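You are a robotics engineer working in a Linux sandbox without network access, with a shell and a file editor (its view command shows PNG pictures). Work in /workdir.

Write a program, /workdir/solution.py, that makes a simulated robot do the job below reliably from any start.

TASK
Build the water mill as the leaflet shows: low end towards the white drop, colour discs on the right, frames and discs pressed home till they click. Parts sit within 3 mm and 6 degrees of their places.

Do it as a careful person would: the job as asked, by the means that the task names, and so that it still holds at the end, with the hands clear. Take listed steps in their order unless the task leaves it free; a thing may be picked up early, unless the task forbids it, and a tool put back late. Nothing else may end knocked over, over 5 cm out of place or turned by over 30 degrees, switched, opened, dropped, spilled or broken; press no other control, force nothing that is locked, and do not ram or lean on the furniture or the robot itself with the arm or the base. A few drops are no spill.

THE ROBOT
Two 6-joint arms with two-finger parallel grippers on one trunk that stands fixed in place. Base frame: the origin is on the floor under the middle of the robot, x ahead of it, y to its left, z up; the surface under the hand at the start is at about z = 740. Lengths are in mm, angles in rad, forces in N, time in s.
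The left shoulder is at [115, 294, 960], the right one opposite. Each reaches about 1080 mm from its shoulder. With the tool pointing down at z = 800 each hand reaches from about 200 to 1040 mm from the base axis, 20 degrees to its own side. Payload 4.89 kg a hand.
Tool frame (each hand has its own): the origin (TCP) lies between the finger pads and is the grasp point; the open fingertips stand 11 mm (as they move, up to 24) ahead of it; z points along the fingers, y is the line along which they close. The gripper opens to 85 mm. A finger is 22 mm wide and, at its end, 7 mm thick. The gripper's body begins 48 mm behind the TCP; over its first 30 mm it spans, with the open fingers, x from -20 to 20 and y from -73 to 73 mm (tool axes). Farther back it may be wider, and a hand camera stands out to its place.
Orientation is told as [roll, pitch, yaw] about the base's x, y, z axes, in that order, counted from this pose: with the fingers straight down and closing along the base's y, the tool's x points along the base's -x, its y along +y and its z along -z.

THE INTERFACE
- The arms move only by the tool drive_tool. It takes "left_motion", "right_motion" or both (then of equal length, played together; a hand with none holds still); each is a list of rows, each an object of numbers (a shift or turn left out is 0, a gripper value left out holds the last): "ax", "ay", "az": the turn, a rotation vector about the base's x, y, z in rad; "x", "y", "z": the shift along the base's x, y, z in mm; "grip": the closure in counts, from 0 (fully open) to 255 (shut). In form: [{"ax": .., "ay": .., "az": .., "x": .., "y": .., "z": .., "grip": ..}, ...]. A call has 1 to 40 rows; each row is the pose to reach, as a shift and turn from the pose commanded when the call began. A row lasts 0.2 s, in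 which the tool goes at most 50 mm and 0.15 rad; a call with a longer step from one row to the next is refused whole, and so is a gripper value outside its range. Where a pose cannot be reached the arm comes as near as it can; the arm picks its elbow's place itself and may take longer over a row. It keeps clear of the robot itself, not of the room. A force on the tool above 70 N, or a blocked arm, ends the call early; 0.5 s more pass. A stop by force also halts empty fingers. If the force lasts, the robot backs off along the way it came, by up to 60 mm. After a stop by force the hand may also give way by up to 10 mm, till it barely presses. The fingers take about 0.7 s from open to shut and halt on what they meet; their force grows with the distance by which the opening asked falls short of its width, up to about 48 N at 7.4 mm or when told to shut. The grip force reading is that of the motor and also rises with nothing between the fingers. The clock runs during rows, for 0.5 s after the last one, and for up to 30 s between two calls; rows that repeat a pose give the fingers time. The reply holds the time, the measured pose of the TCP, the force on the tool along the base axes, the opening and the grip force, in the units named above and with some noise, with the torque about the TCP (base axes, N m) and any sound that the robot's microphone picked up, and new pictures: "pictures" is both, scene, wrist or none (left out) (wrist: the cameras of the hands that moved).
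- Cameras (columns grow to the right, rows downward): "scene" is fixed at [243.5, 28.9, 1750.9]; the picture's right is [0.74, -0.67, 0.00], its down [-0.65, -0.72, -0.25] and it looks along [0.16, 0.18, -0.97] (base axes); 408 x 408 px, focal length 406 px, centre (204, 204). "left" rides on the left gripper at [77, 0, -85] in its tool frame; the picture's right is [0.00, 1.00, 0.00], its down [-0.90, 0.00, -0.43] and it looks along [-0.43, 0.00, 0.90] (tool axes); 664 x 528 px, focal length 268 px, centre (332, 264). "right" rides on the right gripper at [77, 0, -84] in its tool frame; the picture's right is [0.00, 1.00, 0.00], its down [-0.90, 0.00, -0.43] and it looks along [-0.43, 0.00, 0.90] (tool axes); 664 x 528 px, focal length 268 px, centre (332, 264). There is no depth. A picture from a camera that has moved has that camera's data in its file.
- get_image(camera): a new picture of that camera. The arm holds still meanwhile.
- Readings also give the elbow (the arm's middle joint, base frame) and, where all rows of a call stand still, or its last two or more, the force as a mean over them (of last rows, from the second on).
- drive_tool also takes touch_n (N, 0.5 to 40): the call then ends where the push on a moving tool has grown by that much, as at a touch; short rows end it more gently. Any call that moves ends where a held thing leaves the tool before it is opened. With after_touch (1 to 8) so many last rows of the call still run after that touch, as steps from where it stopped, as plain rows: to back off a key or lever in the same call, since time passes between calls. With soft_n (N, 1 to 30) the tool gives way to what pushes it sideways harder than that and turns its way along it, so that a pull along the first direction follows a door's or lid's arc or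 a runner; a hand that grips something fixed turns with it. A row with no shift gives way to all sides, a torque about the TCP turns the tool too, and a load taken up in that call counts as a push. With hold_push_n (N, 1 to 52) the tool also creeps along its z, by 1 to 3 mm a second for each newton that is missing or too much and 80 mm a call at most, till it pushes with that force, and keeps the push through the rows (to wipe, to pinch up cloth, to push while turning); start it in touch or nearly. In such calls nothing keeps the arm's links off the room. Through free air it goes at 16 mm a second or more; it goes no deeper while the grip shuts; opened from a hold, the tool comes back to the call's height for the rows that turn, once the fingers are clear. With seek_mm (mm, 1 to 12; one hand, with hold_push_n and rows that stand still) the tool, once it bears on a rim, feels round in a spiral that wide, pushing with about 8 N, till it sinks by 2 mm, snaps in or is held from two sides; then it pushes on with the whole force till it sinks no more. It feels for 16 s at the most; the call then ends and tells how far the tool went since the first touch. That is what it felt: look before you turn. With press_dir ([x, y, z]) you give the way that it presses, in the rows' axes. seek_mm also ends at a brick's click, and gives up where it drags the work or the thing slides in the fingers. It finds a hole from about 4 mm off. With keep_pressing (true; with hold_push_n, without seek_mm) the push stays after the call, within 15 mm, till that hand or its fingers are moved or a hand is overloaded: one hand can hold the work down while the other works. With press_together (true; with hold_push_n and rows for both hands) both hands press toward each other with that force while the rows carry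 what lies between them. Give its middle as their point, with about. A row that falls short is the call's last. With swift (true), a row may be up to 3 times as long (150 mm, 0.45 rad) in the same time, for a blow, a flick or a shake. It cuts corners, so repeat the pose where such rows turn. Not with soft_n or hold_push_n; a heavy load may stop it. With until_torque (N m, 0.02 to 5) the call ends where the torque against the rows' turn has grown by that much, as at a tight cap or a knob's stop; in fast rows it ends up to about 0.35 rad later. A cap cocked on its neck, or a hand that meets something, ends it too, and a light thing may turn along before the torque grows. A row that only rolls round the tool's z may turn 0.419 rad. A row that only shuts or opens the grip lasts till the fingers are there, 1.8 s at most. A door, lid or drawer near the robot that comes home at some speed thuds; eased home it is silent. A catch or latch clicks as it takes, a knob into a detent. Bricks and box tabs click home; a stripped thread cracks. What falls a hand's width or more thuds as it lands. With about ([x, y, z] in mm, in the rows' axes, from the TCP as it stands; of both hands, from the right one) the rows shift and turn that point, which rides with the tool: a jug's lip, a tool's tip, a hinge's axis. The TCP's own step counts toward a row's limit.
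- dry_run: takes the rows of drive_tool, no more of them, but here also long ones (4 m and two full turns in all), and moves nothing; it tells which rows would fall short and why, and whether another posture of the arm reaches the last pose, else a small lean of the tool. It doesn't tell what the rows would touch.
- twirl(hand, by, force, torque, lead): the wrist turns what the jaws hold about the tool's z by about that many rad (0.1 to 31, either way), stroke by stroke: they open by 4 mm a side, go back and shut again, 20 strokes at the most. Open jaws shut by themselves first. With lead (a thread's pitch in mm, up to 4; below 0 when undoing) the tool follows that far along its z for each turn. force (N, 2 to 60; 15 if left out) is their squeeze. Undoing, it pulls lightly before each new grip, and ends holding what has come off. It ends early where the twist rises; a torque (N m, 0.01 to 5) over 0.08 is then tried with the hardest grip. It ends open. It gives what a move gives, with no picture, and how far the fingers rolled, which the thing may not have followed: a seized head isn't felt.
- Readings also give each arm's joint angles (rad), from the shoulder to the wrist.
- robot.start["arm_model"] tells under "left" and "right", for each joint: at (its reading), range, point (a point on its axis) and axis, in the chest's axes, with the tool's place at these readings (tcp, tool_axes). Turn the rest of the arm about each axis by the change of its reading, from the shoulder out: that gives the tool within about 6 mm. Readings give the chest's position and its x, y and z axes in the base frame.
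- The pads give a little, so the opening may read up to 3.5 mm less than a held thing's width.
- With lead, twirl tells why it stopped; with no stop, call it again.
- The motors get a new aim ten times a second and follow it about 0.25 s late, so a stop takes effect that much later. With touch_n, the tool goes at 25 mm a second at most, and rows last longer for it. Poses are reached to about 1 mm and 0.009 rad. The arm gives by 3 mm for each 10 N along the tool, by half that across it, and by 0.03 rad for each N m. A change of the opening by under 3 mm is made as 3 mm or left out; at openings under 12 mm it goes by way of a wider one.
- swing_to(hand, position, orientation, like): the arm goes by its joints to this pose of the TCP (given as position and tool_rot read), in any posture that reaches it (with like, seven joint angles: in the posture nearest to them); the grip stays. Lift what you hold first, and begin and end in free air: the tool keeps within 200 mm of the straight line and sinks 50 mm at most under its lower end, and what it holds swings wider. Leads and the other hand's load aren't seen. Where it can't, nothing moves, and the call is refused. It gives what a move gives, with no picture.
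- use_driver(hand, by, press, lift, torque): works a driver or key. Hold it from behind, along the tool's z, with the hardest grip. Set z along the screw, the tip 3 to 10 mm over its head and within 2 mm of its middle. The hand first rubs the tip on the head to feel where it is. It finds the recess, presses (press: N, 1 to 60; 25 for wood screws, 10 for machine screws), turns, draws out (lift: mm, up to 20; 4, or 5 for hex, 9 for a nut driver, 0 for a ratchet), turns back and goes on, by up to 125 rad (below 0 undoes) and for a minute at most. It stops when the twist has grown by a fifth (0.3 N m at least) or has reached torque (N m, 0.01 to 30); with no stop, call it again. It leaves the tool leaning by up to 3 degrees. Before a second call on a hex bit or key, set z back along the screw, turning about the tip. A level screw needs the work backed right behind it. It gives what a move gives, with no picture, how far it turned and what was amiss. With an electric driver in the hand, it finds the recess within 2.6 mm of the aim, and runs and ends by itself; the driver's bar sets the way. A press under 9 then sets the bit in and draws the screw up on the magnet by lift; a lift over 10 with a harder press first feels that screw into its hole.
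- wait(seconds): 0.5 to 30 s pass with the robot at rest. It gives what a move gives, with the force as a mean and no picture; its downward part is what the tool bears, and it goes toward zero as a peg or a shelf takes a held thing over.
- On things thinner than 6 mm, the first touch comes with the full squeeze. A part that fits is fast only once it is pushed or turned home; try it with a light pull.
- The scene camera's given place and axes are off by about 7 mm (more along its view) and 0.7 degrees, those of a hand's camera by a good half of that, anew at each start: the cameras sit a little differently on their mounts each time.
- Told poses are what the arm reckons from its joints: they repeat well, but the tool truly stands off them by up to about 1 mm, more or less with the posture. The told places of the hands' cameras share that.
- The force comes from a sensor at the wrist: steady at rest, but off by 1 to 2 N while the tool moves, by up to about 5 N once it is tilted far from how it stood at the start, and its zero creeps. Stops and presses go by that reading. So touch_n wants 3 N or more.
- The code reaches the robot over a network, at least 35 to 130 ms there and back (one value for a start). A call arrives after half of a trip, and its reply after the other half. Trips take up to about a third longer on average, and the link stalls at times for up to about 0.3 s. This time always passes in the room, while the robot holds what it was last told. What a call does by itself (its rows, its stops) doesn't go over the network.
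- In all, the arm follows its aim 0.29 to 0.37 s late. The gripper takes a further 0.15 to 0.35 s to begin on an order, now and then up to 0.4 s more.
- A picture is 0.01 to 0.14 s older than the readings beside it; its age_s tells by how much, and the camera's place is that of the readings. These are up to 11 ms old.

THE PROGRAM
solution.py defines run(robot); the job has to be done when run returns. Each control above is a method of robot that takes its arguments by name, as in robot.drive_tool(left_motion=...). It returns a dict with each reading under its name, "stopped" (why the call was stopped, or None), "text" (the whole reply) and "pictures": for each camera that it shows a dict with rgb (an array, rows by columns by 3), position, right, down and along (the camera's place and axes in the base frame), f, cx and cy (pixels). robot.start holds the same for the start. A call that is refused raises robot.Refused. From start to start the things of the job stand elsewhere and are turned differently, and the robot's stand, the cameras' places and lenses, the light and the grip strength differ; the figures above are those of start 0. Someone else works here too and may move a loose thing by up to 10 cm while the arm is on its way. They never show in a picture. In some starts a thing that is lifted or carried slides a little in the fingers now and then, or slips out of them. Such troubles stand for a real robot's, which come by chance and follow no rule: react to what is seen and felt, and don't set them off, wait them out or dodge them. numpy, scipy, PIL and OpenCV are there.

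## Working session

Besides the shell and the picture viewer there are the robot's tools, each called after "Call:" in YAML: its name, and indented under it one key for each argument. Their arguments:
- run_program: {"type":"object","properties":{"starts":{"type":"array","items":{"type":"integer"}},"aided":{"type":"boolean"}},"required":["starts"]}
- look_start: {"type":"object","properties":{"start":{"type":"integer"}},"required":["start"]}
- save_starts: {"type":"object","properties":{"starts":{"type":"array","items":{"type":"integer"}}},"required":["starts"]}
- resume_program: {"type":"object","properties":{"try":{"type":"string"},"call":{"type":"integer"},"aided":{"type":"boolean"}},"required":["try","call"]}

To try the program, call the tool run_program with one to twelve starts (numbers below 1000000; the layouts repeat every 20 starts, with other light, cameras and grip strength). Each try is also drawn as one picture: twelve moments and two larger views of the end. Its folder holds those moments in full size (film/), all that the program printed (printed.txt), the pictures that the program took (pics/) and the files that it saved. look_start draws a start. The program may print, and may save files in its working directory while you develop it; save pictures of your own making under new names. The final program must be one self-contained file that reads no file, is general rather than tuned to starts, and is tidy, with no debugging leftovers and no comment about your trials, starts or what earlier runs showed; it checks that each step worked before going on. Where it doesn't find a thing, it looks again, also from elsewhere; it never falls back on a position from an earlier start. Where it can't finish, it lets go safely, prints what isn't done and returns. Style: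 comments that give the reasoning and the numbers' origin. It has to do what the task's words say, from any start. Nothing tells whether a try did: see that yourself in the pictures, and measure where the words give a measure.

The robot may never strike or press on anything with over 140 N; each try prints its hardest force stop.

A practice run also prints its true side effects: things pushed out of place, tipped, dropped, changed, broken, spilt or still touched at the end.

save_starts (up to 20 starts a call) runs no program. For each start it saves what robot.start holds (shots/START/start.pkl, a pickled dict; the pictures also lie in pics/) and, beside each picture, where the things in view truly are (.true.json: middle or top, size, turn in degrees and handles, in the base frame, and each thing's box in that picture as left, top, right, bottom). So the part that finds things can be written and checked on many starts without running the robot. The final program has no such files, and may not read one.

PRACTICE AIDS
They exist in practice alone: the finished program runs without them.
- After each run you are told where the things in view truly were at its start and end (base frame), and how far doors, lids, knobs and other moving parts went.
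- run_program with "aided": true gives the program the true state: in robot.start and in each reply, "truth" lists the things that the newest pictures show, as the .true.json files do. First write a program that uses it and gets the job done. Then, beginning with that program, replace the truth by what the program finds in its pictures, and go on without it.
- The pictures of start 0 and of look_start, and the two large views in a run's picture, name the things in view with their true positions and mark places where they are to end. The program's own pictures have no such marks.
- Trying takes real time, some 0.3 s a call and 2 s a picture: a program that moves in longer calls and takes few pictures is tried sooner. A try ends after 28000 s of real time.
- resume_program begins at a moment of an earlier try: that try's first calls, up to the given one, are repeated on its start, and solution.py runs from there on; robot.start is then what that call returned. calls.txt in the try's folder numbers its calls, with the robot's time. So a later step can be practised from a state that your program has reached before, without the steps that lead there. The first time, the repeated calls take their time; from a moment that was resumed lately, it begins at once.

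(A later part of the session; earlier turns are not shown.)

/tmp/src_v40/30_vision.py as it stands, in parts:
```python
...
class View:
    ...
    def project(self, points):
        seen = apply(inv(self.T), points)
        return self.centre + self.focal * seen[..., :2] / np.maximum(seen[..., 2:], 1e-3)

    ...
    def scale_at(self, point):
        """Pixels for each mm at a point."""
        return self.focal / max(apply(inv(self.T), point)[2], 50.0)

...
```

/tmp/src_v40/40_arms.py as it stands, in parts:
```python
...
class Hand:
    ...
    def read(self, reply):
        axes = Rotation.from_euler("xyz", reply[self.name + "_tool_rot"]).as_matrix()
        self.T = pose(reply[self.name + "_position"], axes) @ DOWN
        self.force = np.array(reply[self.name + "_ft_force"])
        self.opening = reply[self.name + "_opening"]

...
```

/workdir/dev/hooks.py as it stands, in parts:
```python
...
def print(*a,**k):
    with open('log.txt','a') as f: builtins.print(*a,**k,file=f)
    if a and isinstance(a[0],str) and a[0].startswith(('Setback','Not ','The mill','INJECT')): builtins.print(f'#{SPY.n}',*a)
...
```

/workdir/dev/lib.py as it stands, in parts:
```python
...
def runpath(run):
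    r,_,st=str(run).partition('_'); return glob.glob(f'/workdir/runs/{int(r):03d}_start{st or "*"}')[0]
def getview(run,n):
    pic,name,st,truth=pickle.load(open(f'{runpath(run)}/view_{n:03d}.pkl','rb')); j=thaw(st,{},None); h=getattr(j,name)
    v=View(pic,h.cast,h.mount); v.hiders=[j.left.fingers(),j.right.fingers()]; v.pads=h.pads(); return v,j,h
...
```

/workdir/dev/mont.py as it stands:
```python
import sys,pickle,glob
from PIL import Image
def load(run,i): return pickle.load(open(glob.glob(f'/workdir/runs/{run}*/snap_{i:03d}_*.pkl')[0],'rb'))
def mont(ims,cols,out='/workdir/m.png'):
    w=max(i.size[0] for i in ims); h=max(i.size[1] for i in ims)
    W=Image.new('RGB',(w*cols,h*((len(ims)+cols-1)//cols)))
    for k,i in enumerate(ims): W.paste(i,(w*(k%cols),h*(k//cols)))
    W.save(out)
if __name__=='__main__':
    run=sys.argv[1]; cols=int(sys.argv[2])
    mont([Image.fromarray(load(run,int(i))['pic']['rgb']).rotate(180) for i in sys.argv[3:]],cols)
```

Call:
run_program:
  starts: [46,48,49,50,51,52,53,54,55,56,58,59]

```text
start 46: the program ran to its end; ended at 532 s after 306 calls; force stops 0; side effects: none; picture: runs/041_start46/film.png
truly, at the start (base frame, mm): mill basin middle [750.0, 197.0, 753.0], turned -95.0 degrees; paddle wheel middle [895.0, -72.0, 787.0], turned 97.0 degrees; paddle wheel middle [795.0, -79.0, 787.0], turned 97.0 degrees; yellow bridge middle [779.0, 395.0, 773.0], turned 1.0 degrees; orange hopper middle [693.0, -12.0, 784.0], turned -86.0 degrees; hopper strainer middle [704.0, -142.0, 763.0], turned -83.0 degrees; side frame middle [778.0, 551.0, 836.0], turned -89.0 degrees; colour disc middle [637.0, 510.0, 753.0], turned -64.0 degrees; side frame middle [779.0, 494.0, 836.0], turned -89.0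 degrees; colour disc middle [639.0, 411.0, 753.0], turned -39.0 degrees; frame tray middle [733.0, 458.0, 752.0], turned -89.0 degrees; wheel tray middle [803.0, -70.0, 753.0], turned -86.0 degrees
truly, at the end (base frame, mm): mill basin middle [753.0, 198.0, 753.0], turned -95.0 degrees; paddle wheel middle [782.0, 187.0, 891.0], turned 175.0 degrees; paddle wheel middle [712.0, 193.0, 816.0], turned 175.0 degrees; yellow bridge middle [786.0, 195.0, 936.0], turned -95.0 degrees; orange hopper middle [761.0, 198.0, 982.0], turned -94.0 degrees; hopper strainer middle [761.0, 197.0, 1020.0], turned -95.0 degrees; side frame middle [769.0, 249.0, 835.0], turned -95.0 degrees; colour disc middle [776.0, 123.0, 891.0], turned 175.0 degrees; side frame middle [761.0, 145.0, 835.0], turned -95.0 degrees; colour disc middle [707.0, 129.0, 816.0], turned 175.0 degrees
#306 The mill is built.

start 48: the program ran to its end; ended at 492 s after 286 calls; force stops 0; side effects: none; picture: runs/041_start48/film.png
truly, at the start (base frame, mm): mill basin middle [450.0, 143.0, 753.0], turned -87.0 degrees; paddle wheel middle [566.0, -122.0, 787.0], turned 96.0 degrees; paddle wheel middle [466.0, -127.0, 787.0], turned 96.0 degrees; yellow bridge middle [564.0, 346.0, 773.0], turned 1.0 degrees; orange hopper middle [365.0, -59.0, 784.0], turned -87.0 degrees; hopper strainer middle [374.0, -189.0, 763.0], turned -84.0 degrees; side frame middle [564.0, 502.0, 836.0], turned -89.0 degrees; colour disc middle [422.0, 463.0, 753.0], turned -64.0 degrees; side frame middle [565.0, 445.0, 836.0], turned -89.0 degrees; colour disc middle [424.0, 363.0, 753.0], turned -39.0 degrees; frame tray middle [518.0, 409.0, 752.0], turned -89.0 degrees; wheel tray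 middle [473.0, -119.0, 753.0], turned -87.0 degrees; water mill leaflet middle [801.0, 109.0, 873.0], turned -88.0 degrees
truly, at the end (base frame, mm): mill basin middle [452.0, 142.0, 753.0], turned -87.0 degrees; paddle wheel middle [483.0, 135.0, 891.0], turned -177.0 degrees; paddle wheel middle [413.0, 133.0, 816.0], turned -178.0 degrees; yellow bridge middle [485.0, 144.0, 936.0], turned -88.0 degrees; orange hopper middle [460.0, 143.0, 982.0], turned -87.0 degrees; hopper strainer middle [461.0, 143.0, 1020.0], turned -87.0 degrees; side frame middle [462.0, 195.0, 835.0], turned -87.0 degrees; colour disc middle [486.0, 71.0, 891.0], turned -177.0 degrees; side frame middle [467.0, 91.0, 835.0], turned -88.0 degrees; colour disc middle [416.0, 68.0, 816.0], turned -178.0 degrees; mini oven door middle [527.0, -561.0, 1053.0], turned to -0.0 degrees (shut 0.0, open 88.0); frame tray middle [518.0, 409.0, 752.0], turned -89.0 degrees
truly, parts that move: mini oven door turns from 0 (shut) to 88 (open) degrees: -0 at the start, -0 to -0 on the way, -0 at the end
#15 Setback: the first frame is not to be seen.
#286 The mill is built.

start 49: the program ran to its end; ended at 535 s after 320 calls; force stops 0; side effects: none; picture: runs/041_start49/film.png
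truly, at the start (base frame, mm): mill basin middle [526.0, 151.0, 753.0], turned -91.0 degrees; paddle wheel middle [586.0, -109.0, 787.0], turned 95.0 degrees; paddle wheel middle [486.0, -112.0, 787.0], turned 95.0 degrees; yellow bridge middle [566.0, 369.0, 773.0], turned 4.0 degrees; orange hopper middle [387.0, -42.0, 784.0], turned -88.0 degrees; hopper strainer middle [392.0, -172.0, 763.0], turned -85.0 degrees; side frame middle [556.0, 525.0, 836.0], turned -86.0 degrees; colour disc middle [417.0, 477.0, 753.0], turned -61.0 degrees; side frame middle [560.0, 468.0, 836.0], turned -86.0 degrees; colour disc middle [425.0, 377.0, 753.0], turned -36.0 degrees; frame tray middle [516.0, 429.0, 752.0], turned -86.0 degrees; wheel tray middle [494.0, -104.0, 753.0], turned -88.0 degrees; water mill leaflet middle [864.0, 171.0, 873.0], turned -94.0 degrees
truly, at the end (base frame, mm): mill basin middle [529.0, 152.0, 753.0], turned -91.0 degrees; paddle wheel middle [558.0, 144.0, 891.0], turned -1.0 degrees; paddle wheel middle [489.0, 146.0, 816.0], turned 179.0 degrees; yellow bridge middle [562.0, 152.0, 936.0], turned -92.0 degrees; orange hopper middle [537.0, 154.0, 982.0], turned -91.0 degrees; hopper strainer middle [538.0, 153.0, 1020.0], turned -91.0 degrees; side frame middle [542.0, 204.0, 835.0], turned -91.0 degrees; colour disc middle [557.0, 80.0, 891.0], turned -1.0 degrees; side frame middle [540.0, 100.0, 835.0], turned -91.0 degrees; colour disc middle [488.0, 81.0, 816.0], turned 179.0 degrees; mini oven door middle [577.0, -561.0, 1053.0], turned to -0.0 degrees (shut 0.0, open 88.0); frame tray middle [516.0, 429.0, 752.0], turned -86.0 degrees
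truly, parts that move: mini oven door turns from 0 (shut) to 88 (open) degrees: -0 at the start, -0 to -0 on the way, -0 at the end
#155 Setback: the disc is not where it was.
#227 Setback: the bridge has left the fingers.
#320 The mill is built.

start 50: the program ran to its end; ended at 449 s after 266 calls; force stops 0; side effects: none; picture: runs/041_start50/film.png
truly, at the start (base frame, mm): mill basin middle [604.0, 153.0, 753.0], turned -88.0 degrees; paddle wheel middle [677.0, -124.0, 787.0], turned 89.0 degrees; paddle wheel middle [577.0, -116.0, 787.0], turned 89.0 degrees; yellow bridge middle [635.0, 351.0, 773.0], turned 0.0 degrees; orange hopper middle [486.0, -36.0, 784.0], turned -94.0 degrees; hopper strainer middle [478.0, -166.0, 763.0], turned -91.0 degrees; side frame middle [636.0, 507.0, 836.0], turned -90.0 degrees; colour disc middle [494.0, 469.0, 753.0], turned -65.0 degrees; side frame middle [636.0, 450.0, 836.0], turned -90.0 degrees; colour disc middle [495.0, 369.0, 753.0], turned -40.0 degrees; wheel tray middle [585.0, -109.0, 753.0], turned -94.0 degrees; frame tray middle [590.0, 414.0, 752.0], turned -90.0 degrees
truly, at the end (base frame, mm): mill basin middle [606.0, 151.0, 753.0], turned -88.0 degrees; paddle wheel middle [636.0, 144.0, 891.0], turned 2.0 degrees; paddle wheel middle [566.0, 141.0, 816.0], turned 2.0 degrees; yellow bridge middle [638.0, 152.0, 936.0], turned -88.0 degrees; orange hopper middle [614.0, 152.0, 982.0], turned -88.0 degrees; hopper strainer middle [614.0, 152.0, 1020.0], turned -88.0 degrees; side frame middle [616.0, 203.0, 835.0], turned -88.0 degrees; colour disc middle [638.0, 79.0, 891.0], turned -178.0 degrees; side frame middle [620.0, 99.0, 835.0], turned -88.0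 degrees; colour disc middle [568.0, 77.0, 816.0], turned -178.0 degrees; mini oven door middle [677.0, -561.0, 1053.0], turned to -0.0 degrees (shut 0.0, open 88.0)
truly, parts that move: mini oven door turns from 0 (shut) to 88 (open) degrees: -0 at the start, -0 to -0 on the way, -0 at the end
#266 The mill is built.

start 51: the program ran to its end; ended at 452 s after 263 calls; force stops 0; side effects: none; picture: runs/041_start51/film.png
truly, at the start (base frame, mm): mill basin middle [615.0, 354.0, 753.0], turned -89.0 degrees; paddle wheel middle [747.0, 71.0, 787.0], turned 88.0 degrees; paddle wheel middle [647.0, 81.0, 787.0], turned 88.0 degrees; yellow bridge middle [621.0, 555.0, 773.0], turned -2.0 degrees; orange hopper middle [558.0, 163.0, 784.0], turned -96.0 degrees; hopper strainer middle [547.0, 34.0, 763.0], turned -93.0 degrees; side frame middle [627.0, 711.0, 836.0], turned -92.0 degrees; colour disc middle [484.0, 677.0, 753.0], turned -67.0 degrees; side frame middle [626.0, 654.0, 836.0], turned -92.0 degrees; colour disc middle [482.0, 578.0, 753.0], turned -42.0 degrees; wheel tray middle [656.0, 88.0, 753.0], turned -96.0 degrees; frame tray middle [578.0, 620.0, 752.0], turned -92.0 degrees; mini oven door middle [677.0, -361.0, 1053.0], turned to -0.0 degrees (shut 0.0, open 88.0)
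truly, at the end (base frame, mm): mill basin middle [619.0, 354.0, 753.0], turned -88.0 degrees; paddle wheel middle [650.0, 348.0, 891.0], turned -179.0 degrees; paddle wheel middle [579.0, 346.0, 816.0], turned 2.0 degrees; yellow bridge middle [652.0, 355.0, 936.0], turned -88.0 degrees; orange hopper middle [627.0, 355.0, 982.0], turned -89.0 degrees; hopper strainer middle [628.0, 355.0, 1020.0], turned -89.0 degrees; side frame middle [630.0, 407.0, 835.0], turned -88.0 degrees; colour disc middle [651.0, 283.0, 891.0], turned -179.0 degrees; side frame middle [633.0, 303.0, 835.0], turned -89.0 degrees; colour disc middle [581.0, 281.0, 816.0], turned -178.0 degrees; mini oven door middle [677.0, -361.0, 1053.0], turned to -0.0 degrees (shut 0.0, open 88.0)
truly, parts that move: mini oven door turns from 0 (shut) to 88 (open) degrees: -0 at the start, -0 to -0 on the way, -0 at the end
#263 The mill is built.

start 52: the program ran to its end; ended at 451 s after 273 calls; force stops 0; side effects: none; picture: runs/041_start52/film.png
truly, at the start (base frame, mm): mill basin middle [560.0, 207.0, 753.0], turned -94.0 degrees; paddle wheel middle [583.0, -75.0, 787.0], turned 96.0 degrees; paddle wheel middle [483.0, -80.0, 787.0], turned 96.0 degrees; yellow bridge middle [582.0, 426.0, 773.0], turned 1.0 degrees; orange hopper middle [382.0, -12.0, 784.0], turned -87.0 degrees; hopper strainer middle [391.0, -142.0, 763.0], turned -84.0 degrees; side frame middle [581.0, 582.0, 836.0], turned -89.0 degrees; colour disc middle [439.0, 542.0, 753.0], turned -64.0 degrees; side frame middle [582.0, 525.0, 836.0], turned -89.0 degrees; colour disc middle [442.0, 442.0, 753.0], turned -39.0 degrees; frame tray middle [536.0, 489.0, 752.0], turned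 -89.0 degrees; wheel tray middle [490.0, -72.0, 753.0], turned -87.0 degrees; water mill leaflet middle [842.0, 141.0, 873.0], turned -100.0 degrees
truly, at the end (base frame, mm): mill basin middle [564.0, 206.0, 753.0], turned -94.0 degrees; paddle wheel middle [593.0, 196.0, 891.0], turned -4.0 degrees; paddle wheel middle [524.0, 201.0, 816.0], turned 176.0 degrees; yellow bridge middle [597.0, 204.0, 936.0], turned -94.0 degrees; orange hopper middle [572.0, 206.0, 982.0], turned 86.0 degrees; hopper strainer middle [573.0, 206.0, 1020.0], turned -94.0 degrees; side frame middle [580.0, 257.0, 835.0], turned -94.0 degrees; colour disc middle [589.0, 131.0, 891.0], turned 176.0 degrees; side frame middle [572.0, 153.0, 835.0], turned -94.0 degrees; colour disc middle [519.0, 137.0, 816.0], turned 176.0 degrees; mini oven door middle [577.0, -511.0, 1053.0], turned to -0.0 degrees (shut 0.0, open 88.0)
truly, parts that move: mini oven door turns from 0 (shut) to 88 (open) degrees: -0 at the start, -0 to -0 on the way, -0 at the end
#273 The mill is built.

start 53: the program ran to its end; ended at 897 s after 603 calls; force stops 0; side effects: none; picture: runs/041_start53/film.png
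truly, at the start (base frame, mm): mill basin middle [638.0, 358.0, 753.0], turned -83.0 degrees; paddle wheel middle [695.0, 87.0, 787.0], turned 94.0 degrees; paddle wheel middle [595.0, 86.0, 787.0], turned 94.0 degrees; yellow bridge middle [638.0, 576.0, 773.0], turned 0.0 degrees; orange hopper middle [497.0, 158.0, 784.0], turned -89.0 degrees; hopper strainer middle [501.0, 28.0, 763.0], turned -86.0 degrees; side frame middle [639.0, 732.0, 836.0], turned -90.0 degrees; colour disc middle [497.0, 694.0, 753.0], turned -65.0 degrees; side frame middle [639.0, 675.0, 836.0], turned -90.0 degrees; colour disc middle [498.0, 594.0, 753.0], turned -40.0 degrees; wheel tray middle [603.0, 94.0, 753.0], turned -89.0 degrees; frame tray middle [592.0, 640.0, 752.0], turned -90.0 degrees; mini oven door middle [677.0, -361.0, 1053.0], turned to -0.0 degrees (shut 0.0, open 88.0)
truly, at the end (base frame, mm): mill basin middle [641.0, 360.0, 753.0], turned -82.0 degrees; paddle wheel middle [672.0, 358.0, 891.0], turned -172.0 degrees; paddle wheel middle [602.0, 347.0, 816.0], turned 8.0 degrees; yellow bridge middle [638.0, 576.0, 773.0], turned 0.0 degrees; orange hopper middle [497.0, 158.0, 784.0], turned -89.0 degrees; hopper strainer middle [501.0, 28.0, 763.0], turned -86.0 degrees; side frame middle [646.0, 414.0, 835.0], turned -82.0 degrees; colour disc middle [681.0, 287.0, 889.0], turned -121.0 degrees; side frame middle [660.0, 311.0, 835.0], turned -82.0 degrees; colour disc middle [611.0, 284.0, 816.0], turned -172.0 degrees; mini oven door middle [677.0, -361.0, 1053.0], turned to -0.0 degrees (shut 0.0, open 88.0)
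truly, parts that move: mini oven door turns from 0 (shut) to 88 (open) degrees: -0 at the start, -0 to -0 on the way, -0 at the end; top drawer slides from 0 (shut) to 475 (open) mm: 0 at the start, 0 to 0 on the way, 0 at the end
#193 Setback: the upper disc does not sit right.
#231 Setback: the upper disc is not to be seen.
#269 Setback: the upper disc is not to be seen.
#307 Setback: the upper disc is not to be seen.
#345 Setback: the upper disc is not to be seen.
#383 Setback: the upper disc is not to be seen.
#411 Setback: the upper disc is not to be seen.
#449 Setback: the upper disc is not to be seen.
#487 Setback: the upper disc is not to be seen.
#525 Setback: the upper disc is not to be seen.
#563 Setback: the upper disc is not to be seen.
#601 Setback: the upper disc is not to be seen.
#603 Not done: the upper disc is not in its place; the bridge is not in its place; the hopper is not in its place; the strainer is not in its place.

start 54: the program ran to its end; ended at 506 s after 291 calls; force stops 0; side effects: none; picture: runs/041_start54/film.png
truly, at the start (base frame, mm): mill basin middle [735.0, 357.0, 753.0], turned -93.0 degrees; paddle wheel middle [769.0, 92.0, 787.0], turned 95.0 degrees; paddle wheel middle [669.0, 90.0, 787.0], turned 95.0 degrees; yellow bridge middle [751.0, 548.0, 773.0], turned -1.0 degrees; orange hopper middle [570.0, 161.0, 784.0], turned -89.0 degrees; hopper strainer middle [575.0, 31.0, 763.0], turned -86.0 degrees; side frame middle [755.0, 704.0, 836.0], turned -91.0 degrees; colour disc middle [612.0, 669.0, 753.0], turned -66.0 degrees; side frame middle [754.0, 647.0, 836.0], turned -91.0 degrees; colour disc middle [611.0, 569.0, 753.0], turned -41.0 degrees; wheel tray middle [676.0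, 98.0, 753.0], turned -89.0 degrees; frame tray middle [707.0, 613.0, 752.0], turned -91.0 degrees; mini oven door middle [777.0, -361.0, 1053.0], turned to -0.0 degrees (shut 0.0, open 88.0)
truly, at the end (base frame, mm): mill basin middle [738.0, 357.0, 753.0], turned -92.0 degrees; paddle wheel middle [767.0, 348.0, 891.0], turned -2.0 degrees; paddle wheel middle [697.0, 350.0, 816.0], turned -2.0 degrees; yellow bridge middle [770.0, 356.0, 936.0], turned -92.0 degrees; orange hopper middle [745.0, 357.0, 982.0], turned 88.0 degrees; hopper strainer middle [746.0, 356.0, 1020.0], turned -92.0 degrees; side frame middle [752.0, 408.0, 835.0], turned -92.0 degrees; colour disc middle [764.0, 283.0, 891.0], turned 178.0 degrees; side frame middle [748.0, 305.0, 835.0], turned -92.0 degrees; colour disc middle [694.0, 286.0, 816.0], turned 178.0 degrees
truly, parts that move: mini oven door turns from 0 (shut) to 88 (open) degrees: -0 at the start, -0 to -0 on the way, -0 at the end
#53 Setback: the frame has left the fingers.
#291 The mill is built.

start 55: the program ran to its end; ended at 461 s after 271 calls; force stops 0; side effects: none; picture: runs/041_start55/film.png
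truly, at the start (base frame, mm): mill basin middle [686.0, 301.0, 753.0], turned -83.0 degrees; paddle wheel middle [714.0, 22.0, 787.0], turned 94.0 degrees; paddle wheel middle [614.0, 21.0, 787.0], turned 94.0 degrees; yellow bridge middle [716.0, 510.0, 773.0], turned 4.0 degrees; orange hopper middle [516.0, 93.0, 784.0], turned -89.0 degrees; hopper strainer middle [520.0, -37.0, 763.0], turned -86.0 degrees; side frame middle [708.0, 666.0, 836.0], turned -86.0 degrees; colour disc middle [569.0, 620.0, 753.0], turned -61.0 degrees; side frame middle [712.0, 609.0, 836.0], turned -86.0 degrees; colour disc middle [575.0, 521.0, 753.0], turned -36.0 degrees; wheel tray middle [622.0, 29.0, 753.0], turned -89.0 degrees; frame tray middle [667.0, 571.0, 752.0], turned -86.0 degrees; mini oven door middle [727.0, -411.0, 1053.0], turned to -0.0 degrees (shut 0.0, open 88.0)
truly, at the end (base frame, mm): mill basin middle [689.0, 299.0, 753.0], turned -82.0 degrees; paddle wheel middle [719.0, 295.0, 891.0], turned 8.0 degrees; paddle wheel middle [650.0, 285.0, 816.0], turned 8.0 degrees; yellow bridge middle [721.0, 304.0, 936.0], turned -82.0 degrees; orange hopper middle [696.0, 301.0, 982.0], turned -82.0 degrees; hopper strainer middle [697.0, 301.0, 1020.0], turned -82.0 degrees; side frame middle [694.0, 352.0, 835.0], turned -82.0 degrees; colour disc middle [728.0, 231.0, 891.0], turned -172.0 degrees; side frame middle [708.0, 249.0, 835.0], turned -82.0 degrees; colour disc middle [659.0, 222.0, 816.0], turned -172.0 degrees; mini oven door middle [727.0, -411.0, 1053.0], turned to -0.0 degrees (shut 0.0, open 88.0)
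truly, parts that move: mini oven door turns from 0 (shut) to 88 (open) degrees: -0 at the start, -0 to -0 on the way, -0 at the end
#271 The mill is built.

start 56: the program ran to its end; ended at 453 s after 261 calls; force stops 0; side effects: none; picture: runs/041_start56/film.png
truly, at the start (base frame, mm): mill basin middle [555.0, 205.0, 753.0], turned -87.0 degrees; paddle wheel middle [658.0, -64.0, 787.0], turned 98.0 degrees; paddle wheel middle [558.0, -71.0, 787.0], turned 98.0 degrees; yellow bridge middle [608.0, 407.0, 773.0], turned 0.0 degrees; orange hopper middle [456.0, -6.0, 784.0], turned -86.0 degrees; hopper strainer middle [467.0, -135.0, 763.0], turned -83.0 degrees; side frame middle [611.0, 563.0, 836.0], turned -90.0 degrees; colour disc middle [469.0, 527.0, 753.0], turned -65.0 degrees; side frame middle [611.0, 506.0, 836.0], turned -90.0 degrees; colour disc middle [468.0, 427.0, 753.0], turned -40.0 degrees; wheel tray middle [565.0, -63.0, 753.0], turned -86.0 degrees; frame tray middle [563.0, 471.0, 752.0], turned -90.0 degrees; water mill leaflet middle [886.0, 274.0, 873.0], turned -89.0 degrees
truly, at the end (base frame, mm): mill basin middle [557.0, 204.0, 753.0], turned -87.0 degrees; paddle wheel middle [587.0, 199.0, 891.0], turned 3.0 degrees; paddle wheel middle [518.0, 194.0, 816.0], turned 3.0 degrees; yellow bridge middle [590.0, 206.0, 936.0], turned -87.0 degrees; orange hopper middle [565.0, 206.0, 982.0], turned -87.0 degrees; hopper strainer middle [566.0, 205.0, 1020.0], turned -87.0 degrees; side frame middle [566.0, 257.0, 835.0], turned -87.0 degrees; colour disc middle [590.0, 134.0, 891.0], turned -177.0 degrees; side frame middle [572.0, 153.0, 835.0], turned -87.0 degrees; colour disc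 middle [521.0, 130.0, 816.0], turned -177.0 degrees; mini oven door middle [627.0, -511.0, 1053.0], turned to -0.0 degrees (shut 0.0, open 88.0)
truly, parts that move: mini oven door turns from 0 (shut) to 88 (open) degrees: -0 at the start, -0 to -0 on the way, -0 at the end
#261 The mill is built.

start 58: the program ran to its end; ended at 485 s after 282 calls; force stops 0; side effects: none; picture: runs/041_start58/film.png
truly, at the start (base frame, mm): mill basin middle [537.0, 165.0, 753.0], turned -95.0 degrees; paddle wheel middle [564.0, -114.0, 787.0], turned 94.0 degrees; paddle wheel middle [464.0, -115.0, 787.0], turned 94.0 degrees; yellow bridge middle [549.0, 370.0, 773.0], turned -2.0 degrees; orange hopper middle [367.0, -43.0, 784.0], turned -89.0 degrees; hopper strainer middle [370.0, -173.0, 763.0], turned -86.0 degrees; side frame middle [556.0, 525.0, 836.0], turned -92.0 degrees; colour disc middle [413.0, 493.0, 753.0], turned -67.0 degrees; side frame middle [554.0, 469.0, 836.0], turned -92.0 degrees; colour disc middle [410.0, 393.0, 753.0], turned -42.0 degrees; wheel tray middle [472.0, -107.0, 753.0], turned -89.0 degrees; frame tray middle [506.0, 435.0, 752.0], turned -92.0 degrees; water mill leaflet middle [843.0, 98.0, 873.0], turned -101.0 degrees
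truly, at the end (base frame, mm): mill basin middle [540.0, 166.0, 753.0], turned -95.0 degrees; paddle wheel middle [568.0, 156.0, 891.0], turned -5.0 degrees; paddle wheel middle [499.0, 161.0, 816.0], turned 175.0 degrees; yellow bridge middle [572.0, 163.0, 936.0], turned -95.0 degrees; orange hopper middle [548.0, 166.0, 982.0], turned 85.0 degrees; hopper strainer middle [548.0, 165.0, 1020.0], turned -95.0 degrees; side frame middle [557.0, 216.0, 835.0], turned -95.0 degrees; colour disc middle [563.0, 91.0, 891.0], turned 175.0 degrees; side frame middle [547.0, 113.0, 835.0], turned -95.0 degrees; colour disc middle [494.0, 97.0, 816.0], turned 175.0 degrees; mini oven door middle [577.0, -561.0, 1053.0], turned to -0.0 degrees (shut 0.0, open 88.0); frame tray middle [506.0, 435.0, 752.0], turned -92.0 degrees
truly, parts that move: mini oven door turns from 0 (shut) to 88 (open) degrees: -0 at the start, -0 to -0 on the way, -0 at the end
#228 Setback: the strainer is not to be seen.
#282 The mill is built.

start 59: the program ran to its end; ended at 522 s after 287 calls; force stops 0; side effects: none; picture: runs/041_start59/film.png
truly, at the start (base frame, mm): mill basin middle [394.0, 146.0, 753.0], turned -95.0 degrees; paddle wheel middle [504.0, -128.0, 787.0], turned 92.0 degrees; paddle wheel middle [404.0, -125.0, 787.0], turned 92.0 degrees; yellow bridge middle [433.0, 357.0, 773.0], turned 3.0 degrees; orange hopper middle [309.0, -50.0, 784.0], turned -92.0 degrees; hopper strainer middle [307.0, -180.0, 763.0], turned -89.0 degrees; side frame middle [427.0, 513.0, 836.0], turned -87.0 degrees; colour disc middle [287.0, 469.0, 753.0], turned -62.0 degrees; side frame middle [430.0, 456.0, 836.0], turned -87.0 degrees; colour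 disc middle [292.0, 369.0, 753.0], turned -37.0 degrees; frame tray middle [385.0, 419.0, 752.0], turned -87.0 degrees; water mill leaflet middle [742.0, 67.0, 873.0], turned -80.0 degrees; wheel tray middle [412.0, -118.0, 753.0], turned -92.0 degrees
truly, at the end (base frame, mm): mill basin middle [398.0, 145.0, 753.0], turned -95.0 degrees; paddle wheel middle [427.0, 135.0, 891.0], turned 175.0 degrees; paddle wheel middle [358.0, 142.0, 816.0], turned 175.0 degrees; yellow bridge middle [431.0, 143.0, 936.0], turned -95.0 degrees; orange hopper middle [406.0, 146.0, 982.0], turned -95.0 degrees; hopper strainer middle [406.0, 146.0, 1020.0], turned 85.0 degrees; side frame middle [415.0, 196.0, 835.0], turned -95.0 degrees; colour disc middle [421.0, 71.0, 891.0], turned -5.0 degrees; side frame middle [406.0, 93.0, 835.0], turned -95.0 degrees; colour disc middle [352.0, 77.0, 816.0], turned 175.0 degrees; mini oven door middle [477.0, -561.0, 1053.0], turned to -0.0 degrees (shut 0.0, open 88.0); frame tray middle [385.0, 419.0, 752.0], turned -87.0 degrees
truly, parts that move: mini oven door turns from 0 (shut) to 88 (open) degrees: -0 at the start, -0 to -0 on the way, -0 at the end
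#229 Setback: the strainer is not to be seen.
#287 The mill is built.
```

```bash
cd /workdir && grep -v dry runs/041_start53/log.txt | cut -c1-220 | awk '/===== upper disc/{f=1} f{print; n++} n>105{exit}'
```

```text
===== upper disc cpu 27
#161 t271.2 l 13r g63  p[495.6, 684.9, 812.8] F[0.0, -1.4, -1.2] M[0.29, -0.03, -0.02] o64.0  
#162 look left
   fit disc sup 0.84 n 85 dx [ 2.03 -0.85 -0.03] [-0.   -0.    7.02] -> [497.1 693.5 745. ] [-0.   -0.    7.36]
   search disc [(0.99, [497.0, 693.0, 745.0], 7)]
#164 t273.3 l 2r g63  p[498.1, 683.8, 812.3] F[-0.9, -1.0, -0.8] M[0.2, -0.09, -0.15] o64.0  
#165 look left
   fit disc sup 0.82 n 83 dx [ 0.21 -0.08 -0.01] [-0.   -0.    3.03] -> [497.3 693.4 745. ] [-0.   -0.    9.69]
   search disc [(0.98, [497.0, 694.0, 745.0], 15)]
#167 t275.3 l 3r g63  p[499.6, 684.5, 812.4] F[-0.3, -2.6, -1.2] M[0.37, -0.01, -0.17] o64.0  
#168 look left
   fit disc sup 0.93 n 84 dx [ 0.04 -0.02 -0.02] [-0.01 -0.    5.3 ] -> [497.4 693.5 745. ] [-0.01 -0.   20.67]
#169 t276.6 l 2r  p[500.2, 684.5, 802.6] F[0.3, -1.0, -1.0] M[0.21, 0.04, -0.04] o64.0  
#170 t278.9 l 8r {'touch_n': 8} p[500.6, 685.4, 767.3] F[0.4, -1.3, 0.8] M[0.03, -0.04, -0.04] o64.0  
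#171 t280.5 l 2r g255  p[500.5, 685.2, 767.3] F[0.2, -1.2, 0.2] M[0.09, -0.03, -0.06] o47.6  
   TAKE disc [497.4 693.5 745. ] [-0.01 -0.   20.67] lean in part 55 dir [ 0.    0.82 -0.57] world [-0.29  0.77 -0.57] w48.0
#172 t282.2 l 5r  p[500.3, 685.3, 792.4] F[0.2, -1.0, -1.5] M[0.24, 0.03, -0.08] o47.6  
#174 t287.4 l 20r  p[601.8, 444.6, 980.1] F[-0.4, -0.1, -1.5] M[0.15, -0.02, -0.07] o47.6  
#175 t291.3 l 16r  p[686.4, 244.9, 900.1] F[-0.4, -1.3, -1.1] M[0.25, -0.05, -0.06] o47.6  
#176 look left
   fit disc sup 0.76 n 58 dx [-2.99  0.03  0.25] [0.06 9.11 0.08] -> [683.5 267.9 889.3] [ -80.97    0.34 -172.69]
   fit basin sup 0.87 n 512 dx [-0.18 -0.77  0.02] [-0.2  -0.07  0.2 ] -> [641.1 359.3 740. ] [-0.2  -0.07  7.65]
#177 t293.3 l 3r  p[684.7, 257.2, 898.3] F[-0.7, -1.1, -1.1] M[0.22, -0.1, -0.11] o47.6  
#178 look left
   fit disc sup 0.70 n 64 dx [-0.57  0.08  0.05] [0.03 3.36 0.05] -> [681.4 281.6 890.2] [ -86.6     0.24 -172.52]
   fit basin sup 0.88 n 499 dx [ 0.13 -0.13  0.12] [-0.02 -0.1  -0.17] -> [641.2 359.2 740.1] [-0.02 -0.1   7.47]
#179 t295.0 l 2r  p[684.7, 259.0, 898.1] F[0.2, -2.1, -1.2] M[0.33, 0.0, -0.04] o47.6  
#180 t296.9 l 6r {'touch_n': 5} p[684.2, 265.3, 897.7] F[0.0, -1.6, -2.0] M[0.29, -0.02, -0.06] o47.6  
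#181 look left
   fit disc sup 0.78 n 63 dx [-0.23  0.36  0.57] [-0.09 -1.18 -0.01] -> [680.3 290.8 891.4] [ -91.1    0.  -172.4]
   fit basin sup 0.87 n 503 dx [0.16 0.25 0.29] [-0.02 -0.16 -0.04] -> [641.4 359.4 740.3] [-0.02 -0.16  7.44]
#182 t299.5 l 7r {'touch_n': 5} p[683.2, 272.5, 898.4] F[0.6, -2.6, -2.4] M[0.29, 0.04, 0.0] o47.6  
#183 look left
   fit disc sup 0.65 n 72 dx [-0.   -0.14 -0.42] [0.08 1.48 0.04] -> [679.6 297.4 891.2] [ -88.41    0.23 -172.47]
   fit basin sup 0.84 n 513 dx [0.06 1.28 0.2 ] [ 0.04 -0.16  0.19] -> [641.3 360.7 740.2] [ 0.04 -0.16  7.63]
#184 t301.8 l 2r g75  p[683.3, 273.6, 898.6] F[-0.2, -1.9, -1.2] M[0.33, -0.03, -0.08] o60.5  
#185 t303.2 l 4r  p[686.2, 248.5, 913.5] F[-1.2, -1.0, -1.6] M[0.28, -0.11, -0.16] o60.5  
#186 look left
   fit disc sup 0.65 n 95 dx [-0.35  0.5   4.51] [-1.49  0.04  0.  ] -> [680.2 295.7 890.9] [ -91.53    0.16 -172.41]
   fit basin sup 0.87 n 576 dx [-0.41  0.82 -0.01] [-0.2  -0.12  0.47] -> [640.8 361.5 740. ] [-0.2  -0.12  8.1 ]
#188 t307.4 l 13r  p[635.2, 285.9, 1053.9] F[-1.6, -1.2, -0.8] M[0.18, -0.27, 0.06] o60.5  
#189 t309.0 l 2r g0  p[635.0, 285.6, 1053.6] F[-1.8, -1.2, -0.5] M[0.18, -0.26, 0.06] o85.2  
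#190 look left
#192 t312.4 l 12r  p[679.7, 246.9, 1053.0] F[-1.5, -0.7, -1.8] M[0.21, -0.2, -0.09] o85.2  
#193 look left
   fit disc sup 0.39 n 217 dx [-0.31  1.51  3.95] [-5.55  1.1   0.  ] -> [680.3 297.9 890.6] [ -95.35    0.07 -173.  ]
   fit basin sup 0.79 n 2304 dx [ 0.45  0.02 -0.56] [-0.16 -0.09 -0.22] -> [641.2 361.5 739.4] [-0.16 -0.09  7.88]
Setback: the upper disc does not sit right.
#195 t317.4 l 13r  p[534.9, 361.0, 1109.4] F[-0.6, -0.9, 0.2] M[0.15, -0.08, 0.03] o85.2  
#196 look left
#198 t319.6 l 6r  p[545.0, 258.9, 1071.8] F[-1.1, -1.1, 0.9] M[0.19, -0.12, 0.09] o85.2  
#199 look left
#201 t324.0 l 17r  p[640.8, 393.7, 1052.2] F[-0.7, -0.9, -1.2] M[0.19, -0.11, -0.06] o85.2  
#202 look left
   fit basin sup 0.75 n 2668 dx [ 1.03 -0.42 -1.3 ] [-0.09 -0.11  0.08] -> [642.3 361.3 738.7] [-0.09 -0.11  7.96]
   search tray [(0.98, [604.0, 94.0, 741.0], 1), (0.98, [604.0, 94.0, 741.0], 1), (0.98, [604.0, 94.0, 741.0], 1)]
   search tray [(0.78, [591.0, 636.0, 742.0], 1), (0.78, [592.0, 635.0, 742.0], 1), (0.77, [592.0, 635.0, 742.0], 1)]
   fit wheel sup 0.84 n 533 dx [-0.8   0.21  0.32] [ 0.28 -0.    0.15] -> [601.7 355.9 814.6] [ 0.2  -0.11  8.1 ]
   fit basin sup 0.73 n 2139 dx [ 0.07 -0.05 -1.24] [-0.08 -0.08  0.08] -> [642.4 361.2 738.8] [-0.08 -0.08  8.04]
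   fit wheel sup 0.75 n 546 dx [ 0.28  0.65 -0.2 ] [-0.07  0.   -0.07] -> [672.  366.3 889.6] [-0.15 -0.08  7.97]
   fit basin sup 0.79 n 2106 dx [-0.05  0.25 -1.49] [ 0.11 -0.18 -0.06] -> [642.3 361.5 738.5] [ 0.11 -0.18  7.98]
   fit bridge sup 0.86 n 809 dx [ 0.   -0.22  0.04] [-0.14 -0.28 -0.22] -> [637.3 576.9 745. ] [-0.14 -0.29 90.68]
   fit hopper sup 0.96 n 257 dx [-0.11  0.63 -0.5 ] [0.06 0.04 0.74] -> [497.3 158.3 747.5] [0.06 0.04 0.68]
#204 t331.4 l 12r  p[365.0, 151.8, 894.5] F[-1.4, -1.4, -0.1] M[0.2, -0.19, 0.08] o85.2  
#205 look left
#207 t334.8 l 12r  p[396.6, 124.7, 893.9] F[-1.2, -1.2, -0.7] M[0.21, -0.17, -0.08] o85.2  
#208 look left
#210 t339.9 l 20r  p[380.6, 185.2, 894.8] F[-1.0, -1.8, 1.4] M[0.32, -0.1, 0.12] o85.2  
#211 t340.8 l 1r  p[380.7, 185.3, 894.8] F[-0.5, -1.8, 1.5] M[0.33, -0.03, 0.09] o85.2  
#212 look left
   RECOGNISED disc 3 views near [397. 157. 753.] None
#214 t343.8 l 10r  p[360.5, 323.3, 898.0] F[-0.9, -1.4, 0.3] M[0.22, -0.12, 0.03] o85.2  
#215 look left
#217 t347.2 l 12r  p[360.4, 290.2, 894.4] F[-0.2, -0.6, -1.4] M[0.17, -0.03, -0.03] o85.2  
#218 look left
#220 t351.6 l 17r  p[367.8, 373.7, 888.5] F[-1.2, -0.4, 1.8] M[0.17, -0.14, 0.1] o85.2  
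#221 look left
   RECOGNISED disc 3 views near [360. 323. 753.] None
#223 t354.9 l 11r  p[429.0, -92.1, 951.7] F[-2.3, -2.4, -0.2] M[0.33, -0.32, 0.11] o85.2  
#224 look left
#226 t359.2 l 16r  p[468.7, -114.0, 959.4] F[-1.3, -1.4, -0.7] M[0.21, -0.19, -0.02] o85.2  
#227 look left
#229 t364.2 l 20r  p[446.4, -55.1, 959.5] F[-1.2, -1.7, 1.3] M[0.29, -0.11, 0.17] o85.2  
#230 t367.3 l 12r  p[437.5, -33.7, 876.1] F[-1.8, -2.1, 2.1] M[0.39, -0.09, 0.29] o85.2  
#231 look left
   RECOGNISED disc 3 views near [500. -79. 753.] None
   fit strainer sup 1.00 n 167 dx [-0.28  1.84  0.26] [-0.   -0.   -0.06] -> [502.4  28.5 745.3] [-0.   -0.    3.94]
== checkpoint 231 after call 231
===== upper disc cpu 42
Setback: the upper disc is not to be seen.
#233 t371.2 l 13r  p[536.2, 361.5, 1108.5] F[-0.9, -0.9, -0.4] M[0.15, -0.15, 0.03] o85.2  
#234 look left
#236 t373.4 l 6r  p[546.3, 258.5, 1070.8] F[-0.9, -0.9, 1.3] M[0.17, -0.07, 0.07] o85.2  
#237 look left
#239 t377.7 l 17r  p[642.3, 393.4, 1051.8] F[-0.6, -1.1, -1.3] M[0.24, -0.1, -0.05] o85.2  
#240 look left
   fit basin sup 0.74 n 2660 dx [ 0.05 -0.22 -1.06] [-0.1  -0.14 -0.01] -> [642.4 361.3 738.9] [-0.1  -0.14  7.96]
   search tray [(0.99, [605.0, 94.0, 741.0], 1), (0.99, [605.0, 94.0, 741.0], 1), (0.98, [605.0, 94.0, 740.0], 1)]
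   search tray [(0.55, [592.0, 640.0, 741.0], -1), (0.54, [592.0, 641.0, 741.0], -1), (0.5, [587.0, 638.0, 741.0], 1)]
   fit wheel sup 0.85 n 524 dx [-0.63  0.27  0.19] [ 0.22 -0.    0.3 ] -> [601.8 356.  814.7] [ 0.11 -0.14  8.26]
   fit basin sup 0.73 n 2138 dx [ 0.05 -0.07 -1.01] [-0.09 -0.14  0.09] -> [642.4 361.2 739. ] [-0.09 -0.14  8.05]
   fit wheel sup 0.73 n 550 dx [ 0.33  0.69 -0.16] [ 0.08  0.   -0.07] -> [672.  366.3 889.9] [-0.01 -0.14  7.98]
   fit basin sup 0.80 n 2096 dx [-0.04  0.24 -1.26] [ 0.07 -0.19 -0.06] -> [642.3 361.4 738.7] [ 0.07 -0.19  7.99]
   fit bridge sup 0.89 n 785 dx [-0.11  0.12  0.24] [-0.13 -0.28  0.04] -> [637.2 576.8 745.2] [-0.13 -0.28 90.71]
   fit hopper sup 0.89 n 256 dx [ 0.44  0.01 -0.52] [0.07 0.03 0.29] -> [497.8 158.3 747.5] [0.07 0.03 0.97]
#242 t385.4 l 12r  p[365.3, 159.6, 894.0] F[-1.3, -2.1, 0.8] M[0.3, -0.14, 0.11] o85.2  
```

```bash
cd /workdir && cat > dev/zoom.py <<'E'
# python3 dev/zoom.py run_start shape n n n ... : crops round the (last) thing of that shape, raw above, fit below
import sys; a=sys.argv[1:]
exec(open('/workdir/dev/lib.py').read())
run,shape=a[0],globals()[a[1]]; ns=list(map(int,a[2:])); S=1320//len(ns); W=Image.new('RGB',(S*len(ns),2*S))
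for k,n in enumerate(ns):
    v,j,h=getview(run,n)
    t=h.load if h.load and h.load.shape is shape else ([t for t in j.mill if t.shape is shape] or [t for t in j.things if t.shape is shape])[-1]
    c=v.size-1-v.project(t.middle); r=1.9*shape.radius*v.scale_at(t.middle)
    raw=Image.fromarray((255*(v.image/255)**0.8).astype('uint8')[::-1,::-1])
    W.paste(raw.crop(tuple(np.r_[c-r,c+r].round())).resize((S,S),Image.BICUBIC),(S*k,0))
    try: W.paste(Image.open(f'{runpath(run)}/fit_{n:03d}.jpg').crop(tuple((2*np.r_[c-r,c+r]).round())).resize((S,S),Image.BICUBIC),(S*k,S))
    except FileNotFoundError: pass
W.save('/workdir/m.png')
E
python3 dev/zoom.py 41_53 DISC 181 183 186 193
```

```text
(no output)
```

View /workdir/m.png

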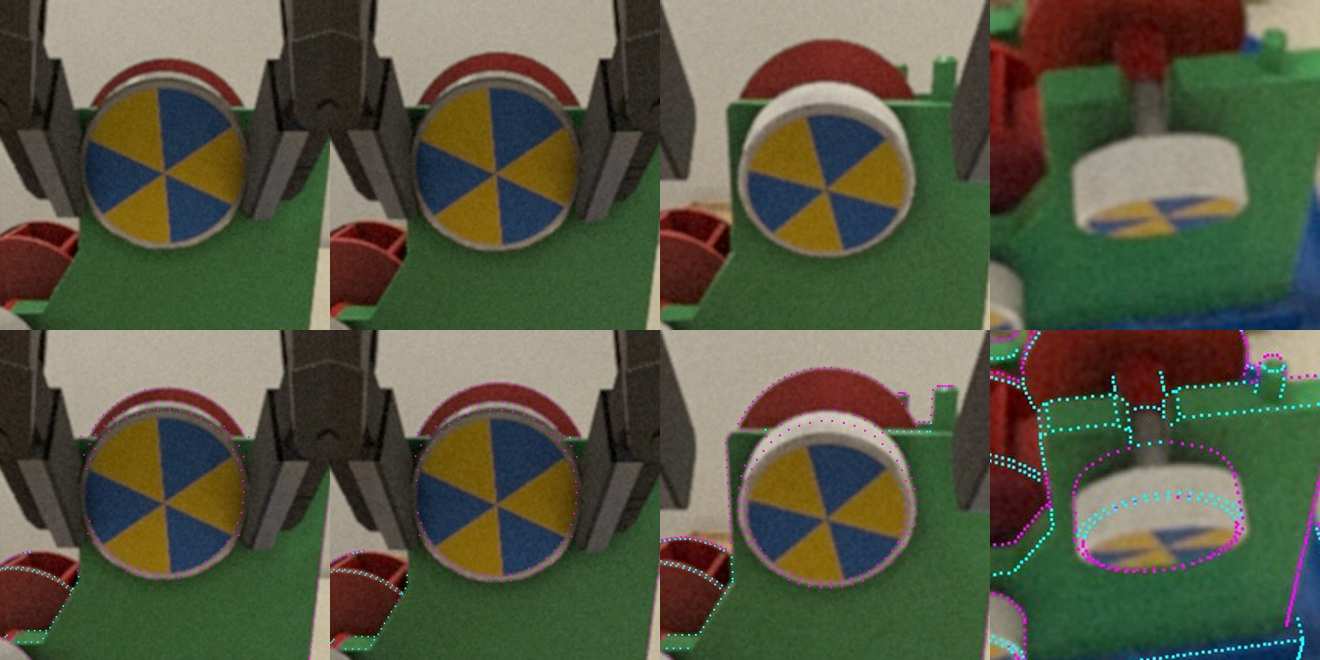

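```bash
cd /workdir && cat > dev/discs.py <<'E'
import sys,glob,re
for d in sorted(sum((glob.glob(f'/workdir/runs/{a}') for a in sys.argv[1:]),[])):
    L=[l for l in open(d+'/log.txt') if 'dry' not in l]
    starts=[i for i,l in enumerate(L) if l.startswith('=====')]+[len(L)]
    for a,b in zip(starts,starts[1:]):
        if 'disc' not in L[a]: continue
        seg=L[a:b]; t=[i for i,l in enumerate(seg) if 'TAKE' in l]
        if t:
            out=[]
            for i,l in enumerate(seg[t[0]:],t[0]):
                m=re.match(r'\s+fit disc sup (\S+) n \d+ dx \[(.*?)\] \[(.*?)\]',l)
                if m:
                    x=list(map(float,m[2].split())); r=list(map(float,m[3].split()))
                    bm=re.match(r'\s+fit basin sup (\S+) n \d+ dx \[(.*?)\]',seg[i+1]) if i+1<len(seg) else None
                    out.append((x,r,float(bm[2].split()[1]) if bm else 0,float(m[1])))
            if out: print(d[-7:],L[a][6:11],'tilt',' '.join(f'{r[1]:5.1f}' for x,r,_,_ in out[:-1]),'| mill',' '.join(f'{m:4.1f}' for _,_,m,_ in out),'| after',out[-1][0],out[-1][1][:2],out[-1][3])
E
python3 dev/discs.py '041*'
```

```text
start46 lower tilt  -2.1   0.2   0.1  -0.0 | mill  1.3  0.0 -0.2 -0.1  0.4 | after [0.49, 0.53, 0.25] [-1.76, -0.55] 0.99
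start46 upper tilt  -1.5  -0.3  -0.0   0.1 | mill -0.4  0.3 -0.1 -0.2  0.1 | after [0.18, 0.57, -0.03] [-1.67, 0.55] 1.0
start48 lower tilt   0.4   0.1   0.8  -1.0 | mill  0.8 -0.3 -0.0 -0.2  0.5 | after [0.32, 0.66, 1.04] [-1.72, 0.61] 1.0
start48 upper tilt  -1.8   0.0   0.1  -0.1 | mill -1.2  0.1 -0.0 -0.2  0.3 | after [0.27, 0.49, 0.53] [-1.92, 1.47] 0.95
start49 lower tilt  -2.3   0.2   0.0   0.2 | mill  1.5 -0.1 -0.2  0.0  0.5 | after [0.34, 0.31, 0.49] [-2.15, -0.09] 0.92
start49 upper tilt   2.6   1.1  -1.5   2.1  -0.8 | mill  0.0  0.2 -0.1  0.2  0.8  0.3 | after [-0.43, -1.05, 2.02] [-0.46, -0.49] 0.88
start50 lower tilt  -2.3  -0.1  -0.1   0.1 | mill  1.3 -0.1 -0.0 -0.1  0.3 | after [0.46, 0.36, 0.69] [-2.25, 0.12] 1.0
start50 upper tilt  -2.5   0.2  -0.1  -0.0 | mill -0.9  0.1  0.1 -0.4  0.1 | after [0.29, 0.26, 0.87] [-2.06, -0.39] 0.95
start51 lower tilt  -2.1   0.1  -0.1   0.1 | mill  1.9 -0.5  0.1 -0.1  0.0 | after [0.08, 0.38, 0.88] [-2.53, 0.56] 0.96
start51 upper tilt  -1.9   0.1  -0.1  -0.0 | mill -0.5  0.3 -0.1 -0.3  0.7 | after [0.07, 0.35, -0.07] [-2.15, 0.16] 0.99
start52 lower tilt  -1.5  -0.2   0.1   0.0 | mill  1.2 -0.1  0.3 -0.1  0.2 | after [-0.03, 0.53, 0.53] [-1.71, -0.54] 0.96
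start52 upper tilt  -1.9   0.1  -0.1   0.0 | mill -0.1 -0.2 -0.2 -0.3  0.3 | after [-0.04, 0.51, 0.79] [-1.42, -1.78] 0.99
start53 lower tilt  -2.4  -0.3   0.3  -0.2 | mill  1.5  0.1 -0.1 -0.3  0.5 | after [0.17, -0.02, 0.93] [-2.78, -1.1] 0.95
start53 upper tilt   9.1   3.4  -1.2   1.5   0.0 | mill -0.8 -0.1  0.2  1.3  0.8  0.0 | after [-0.31, 1.51, 3.95] [-5.55, 1.1] 0.39
start54 lower tilt  -1.7  -0.2  -0.1  -0.1 | mill  1.6 -0.1  0.1  0.4 -0.1 | after [0.66, -0.01, 0.81] [-2.12, -1.1] 0.95
start54 upper tilt  -1.8  -0.3  -0.0  -0.1 | mill -0.5 -0.3  0.1 -0.3  0.6 | after [0.03, 0.44, 0.22] [-2.28, -0.07] 0.97
start55 lower tilt  -0.4  -0.2  -0.1  -0.0 | mill -0.5 -0.0  0.3 -0.1 -0.1 | after [0.02, 0.26, 0.99] [-1.58, -0.74] 0.99
start55 upper tilt   5.4  -1.9  -2.7   2.1 | mill -0.2 -0.1  0.2 -0.1 -0.2 | after [0.46, 0.34, 0.53] [-1.56, -0.62] 1.0
start56 lower tilt  -1.4  -0.0  -0.1   0.1 | mill  1.7 -0.4  0.3 -0.3 -0.1 | after [0.19, 0.27, 1.42] [-1.94, -0.74] 0.9
start56 upper tilt  -1.5  -0.0  -0.0  -0.1 | mill -0.0 -0.5  0.5 -0.4  0.5 | after [0.57, 0.52, 0.89] [-2.14, 0.5] 0.99
start58 lower tilt  -1.3  -0.3  -0.1   0.2 | mill  1.7 -0.2  0.1 -0.0  0.2 | after [0.29, 0.36, 0.34] [-1.23, 0.44] 0.98
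start58 upper tilt   2.9   0.6  -0.1   0.2 | mill -0.1  0.1 -0.0  0.1  0.5 | after [0.39, 0.51, -0.53] [-1.42, 0.01] 1.0
start59 lower tilt  -1.7  -0.2   0.2  -0.1 | mill  1.6 -0.5 -0.1  0.1  0.1 | after [0.4, 0.52, 0.88] [-2.43, -0.3] 0.97
start59 upper tilt  -2.1   0.2   0.1  -0.2 | mill -0.2  0.0 -0.2  0.1  0.2 | after [-0.13, 0.36, 0.9] [-0.47, -2.66] 0.98
```

```bash
cd /workdir && for s in 55 49 51; do grep -v dry runs/041_start$s/log.txt | cut -c1-200 | awk '/===== upper disc/{f=1} f&&/TAKE/{g=1} g{print; n++} n>22{exit}' | grep -B1 "fit disc" | grep -v '^--'; done; python3 dev/zoom.py 41_53 DISC 176 178 181
```

```text
#173 look left
   fit disc sup 0.63 n 63 dx [-0.48  0.19 -0.96] [-0.02  5.38  0.04] -> [731.2 206.  890.8] [ -84.63    0.18 -173.2 ]
#175 look left
   fit disc sup 0.78 n 69 dx [-0.95 -0.12  1.57] [-0.   -1.87 -0.04] -> [729.3 223.6 891.2] [ -91.89    0.19 -173.18]
#178 look left
   fit disc sup 0.72 n 69 dx [ 1.47  0.17 -0.46] [ 0.01 -2.71  0.08] -> [728.6 230.6 892. ] [ -92.82    0.07 -173.23]
#180 look left
   fit disc sup 0.60 n 70 dx [-0.24 -0.1  -0.69] [ 0.01  2.07 -0.02] -> [727.5 239.  891. ] [ -88.17    0.19 -173.17]
#190 look left
   fit disc sup 0.84 n 77 dx [-0.47 -0.    1.25] [0.06 2.57 0.05] -> [410.2 407.8 766.3] [  -1.16   -5.45 -164.09]
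#194 look left
   fit disc sup 0.84 n 68 dx [ 0.6  -0.61 -0.59] [0.22 1.06 0.1 ] -> [559.2  53.1 888.8] [87.67 59.79 -3.22]
#196 look left
   fit disc sup 0.86 n 69 dx [ 0.24 -0.02  0.23] [ 0.   -1.51  0.  ] -> [558.6  69.2 891.2] [93.17 59.62  1.54]
#199 look left
   fit disc sup 0.69 n 70 dx [ 0.02 -0.2  -0.87] [ 0.03  2.13 -0.  ] -> [558.6  78.6 890.1] [85.54 59.66 -5.13]
#201 look left
   fit disc sup 0.81 n 70 dx [-0.13  0.23  0.85] [-0.04 -0.84 -0.  ] -> [558.5  86.8 890.4] [91.18 59.89  0.08]
#167 look left
   fit disc sup 0.81 n 80 dx [0.07 0.12 1.68] [-0.05 -1.86  0.01] -> [651.5 260.7 890.9] [ -91.88   -0.12 -178.36]
#169 look left
   fit disc sup 0.82 n 83 dx [-0.01  0.03 -0.09] [-0.09  0.07 -0.03] -> [651.8 274.7 891.6] [ -89.81    0.15 -178.33]
#172 look left
   fit disc sup 0.84 n 86 dx [ 0.28 -0.21  0.15] [ 0.01 -0.14  0.06] -> [651.5 284.7 891.2] [ -89.95    0.12 -178.39]
#174 look left
   fit disc sup 0.85 n 86 dx [ 0.01  0.07 -0.19] [-0.13 -0.01 -0.04] -> [651.2 291.7 891.4] [ -89.96    0.03 -178.29]
```

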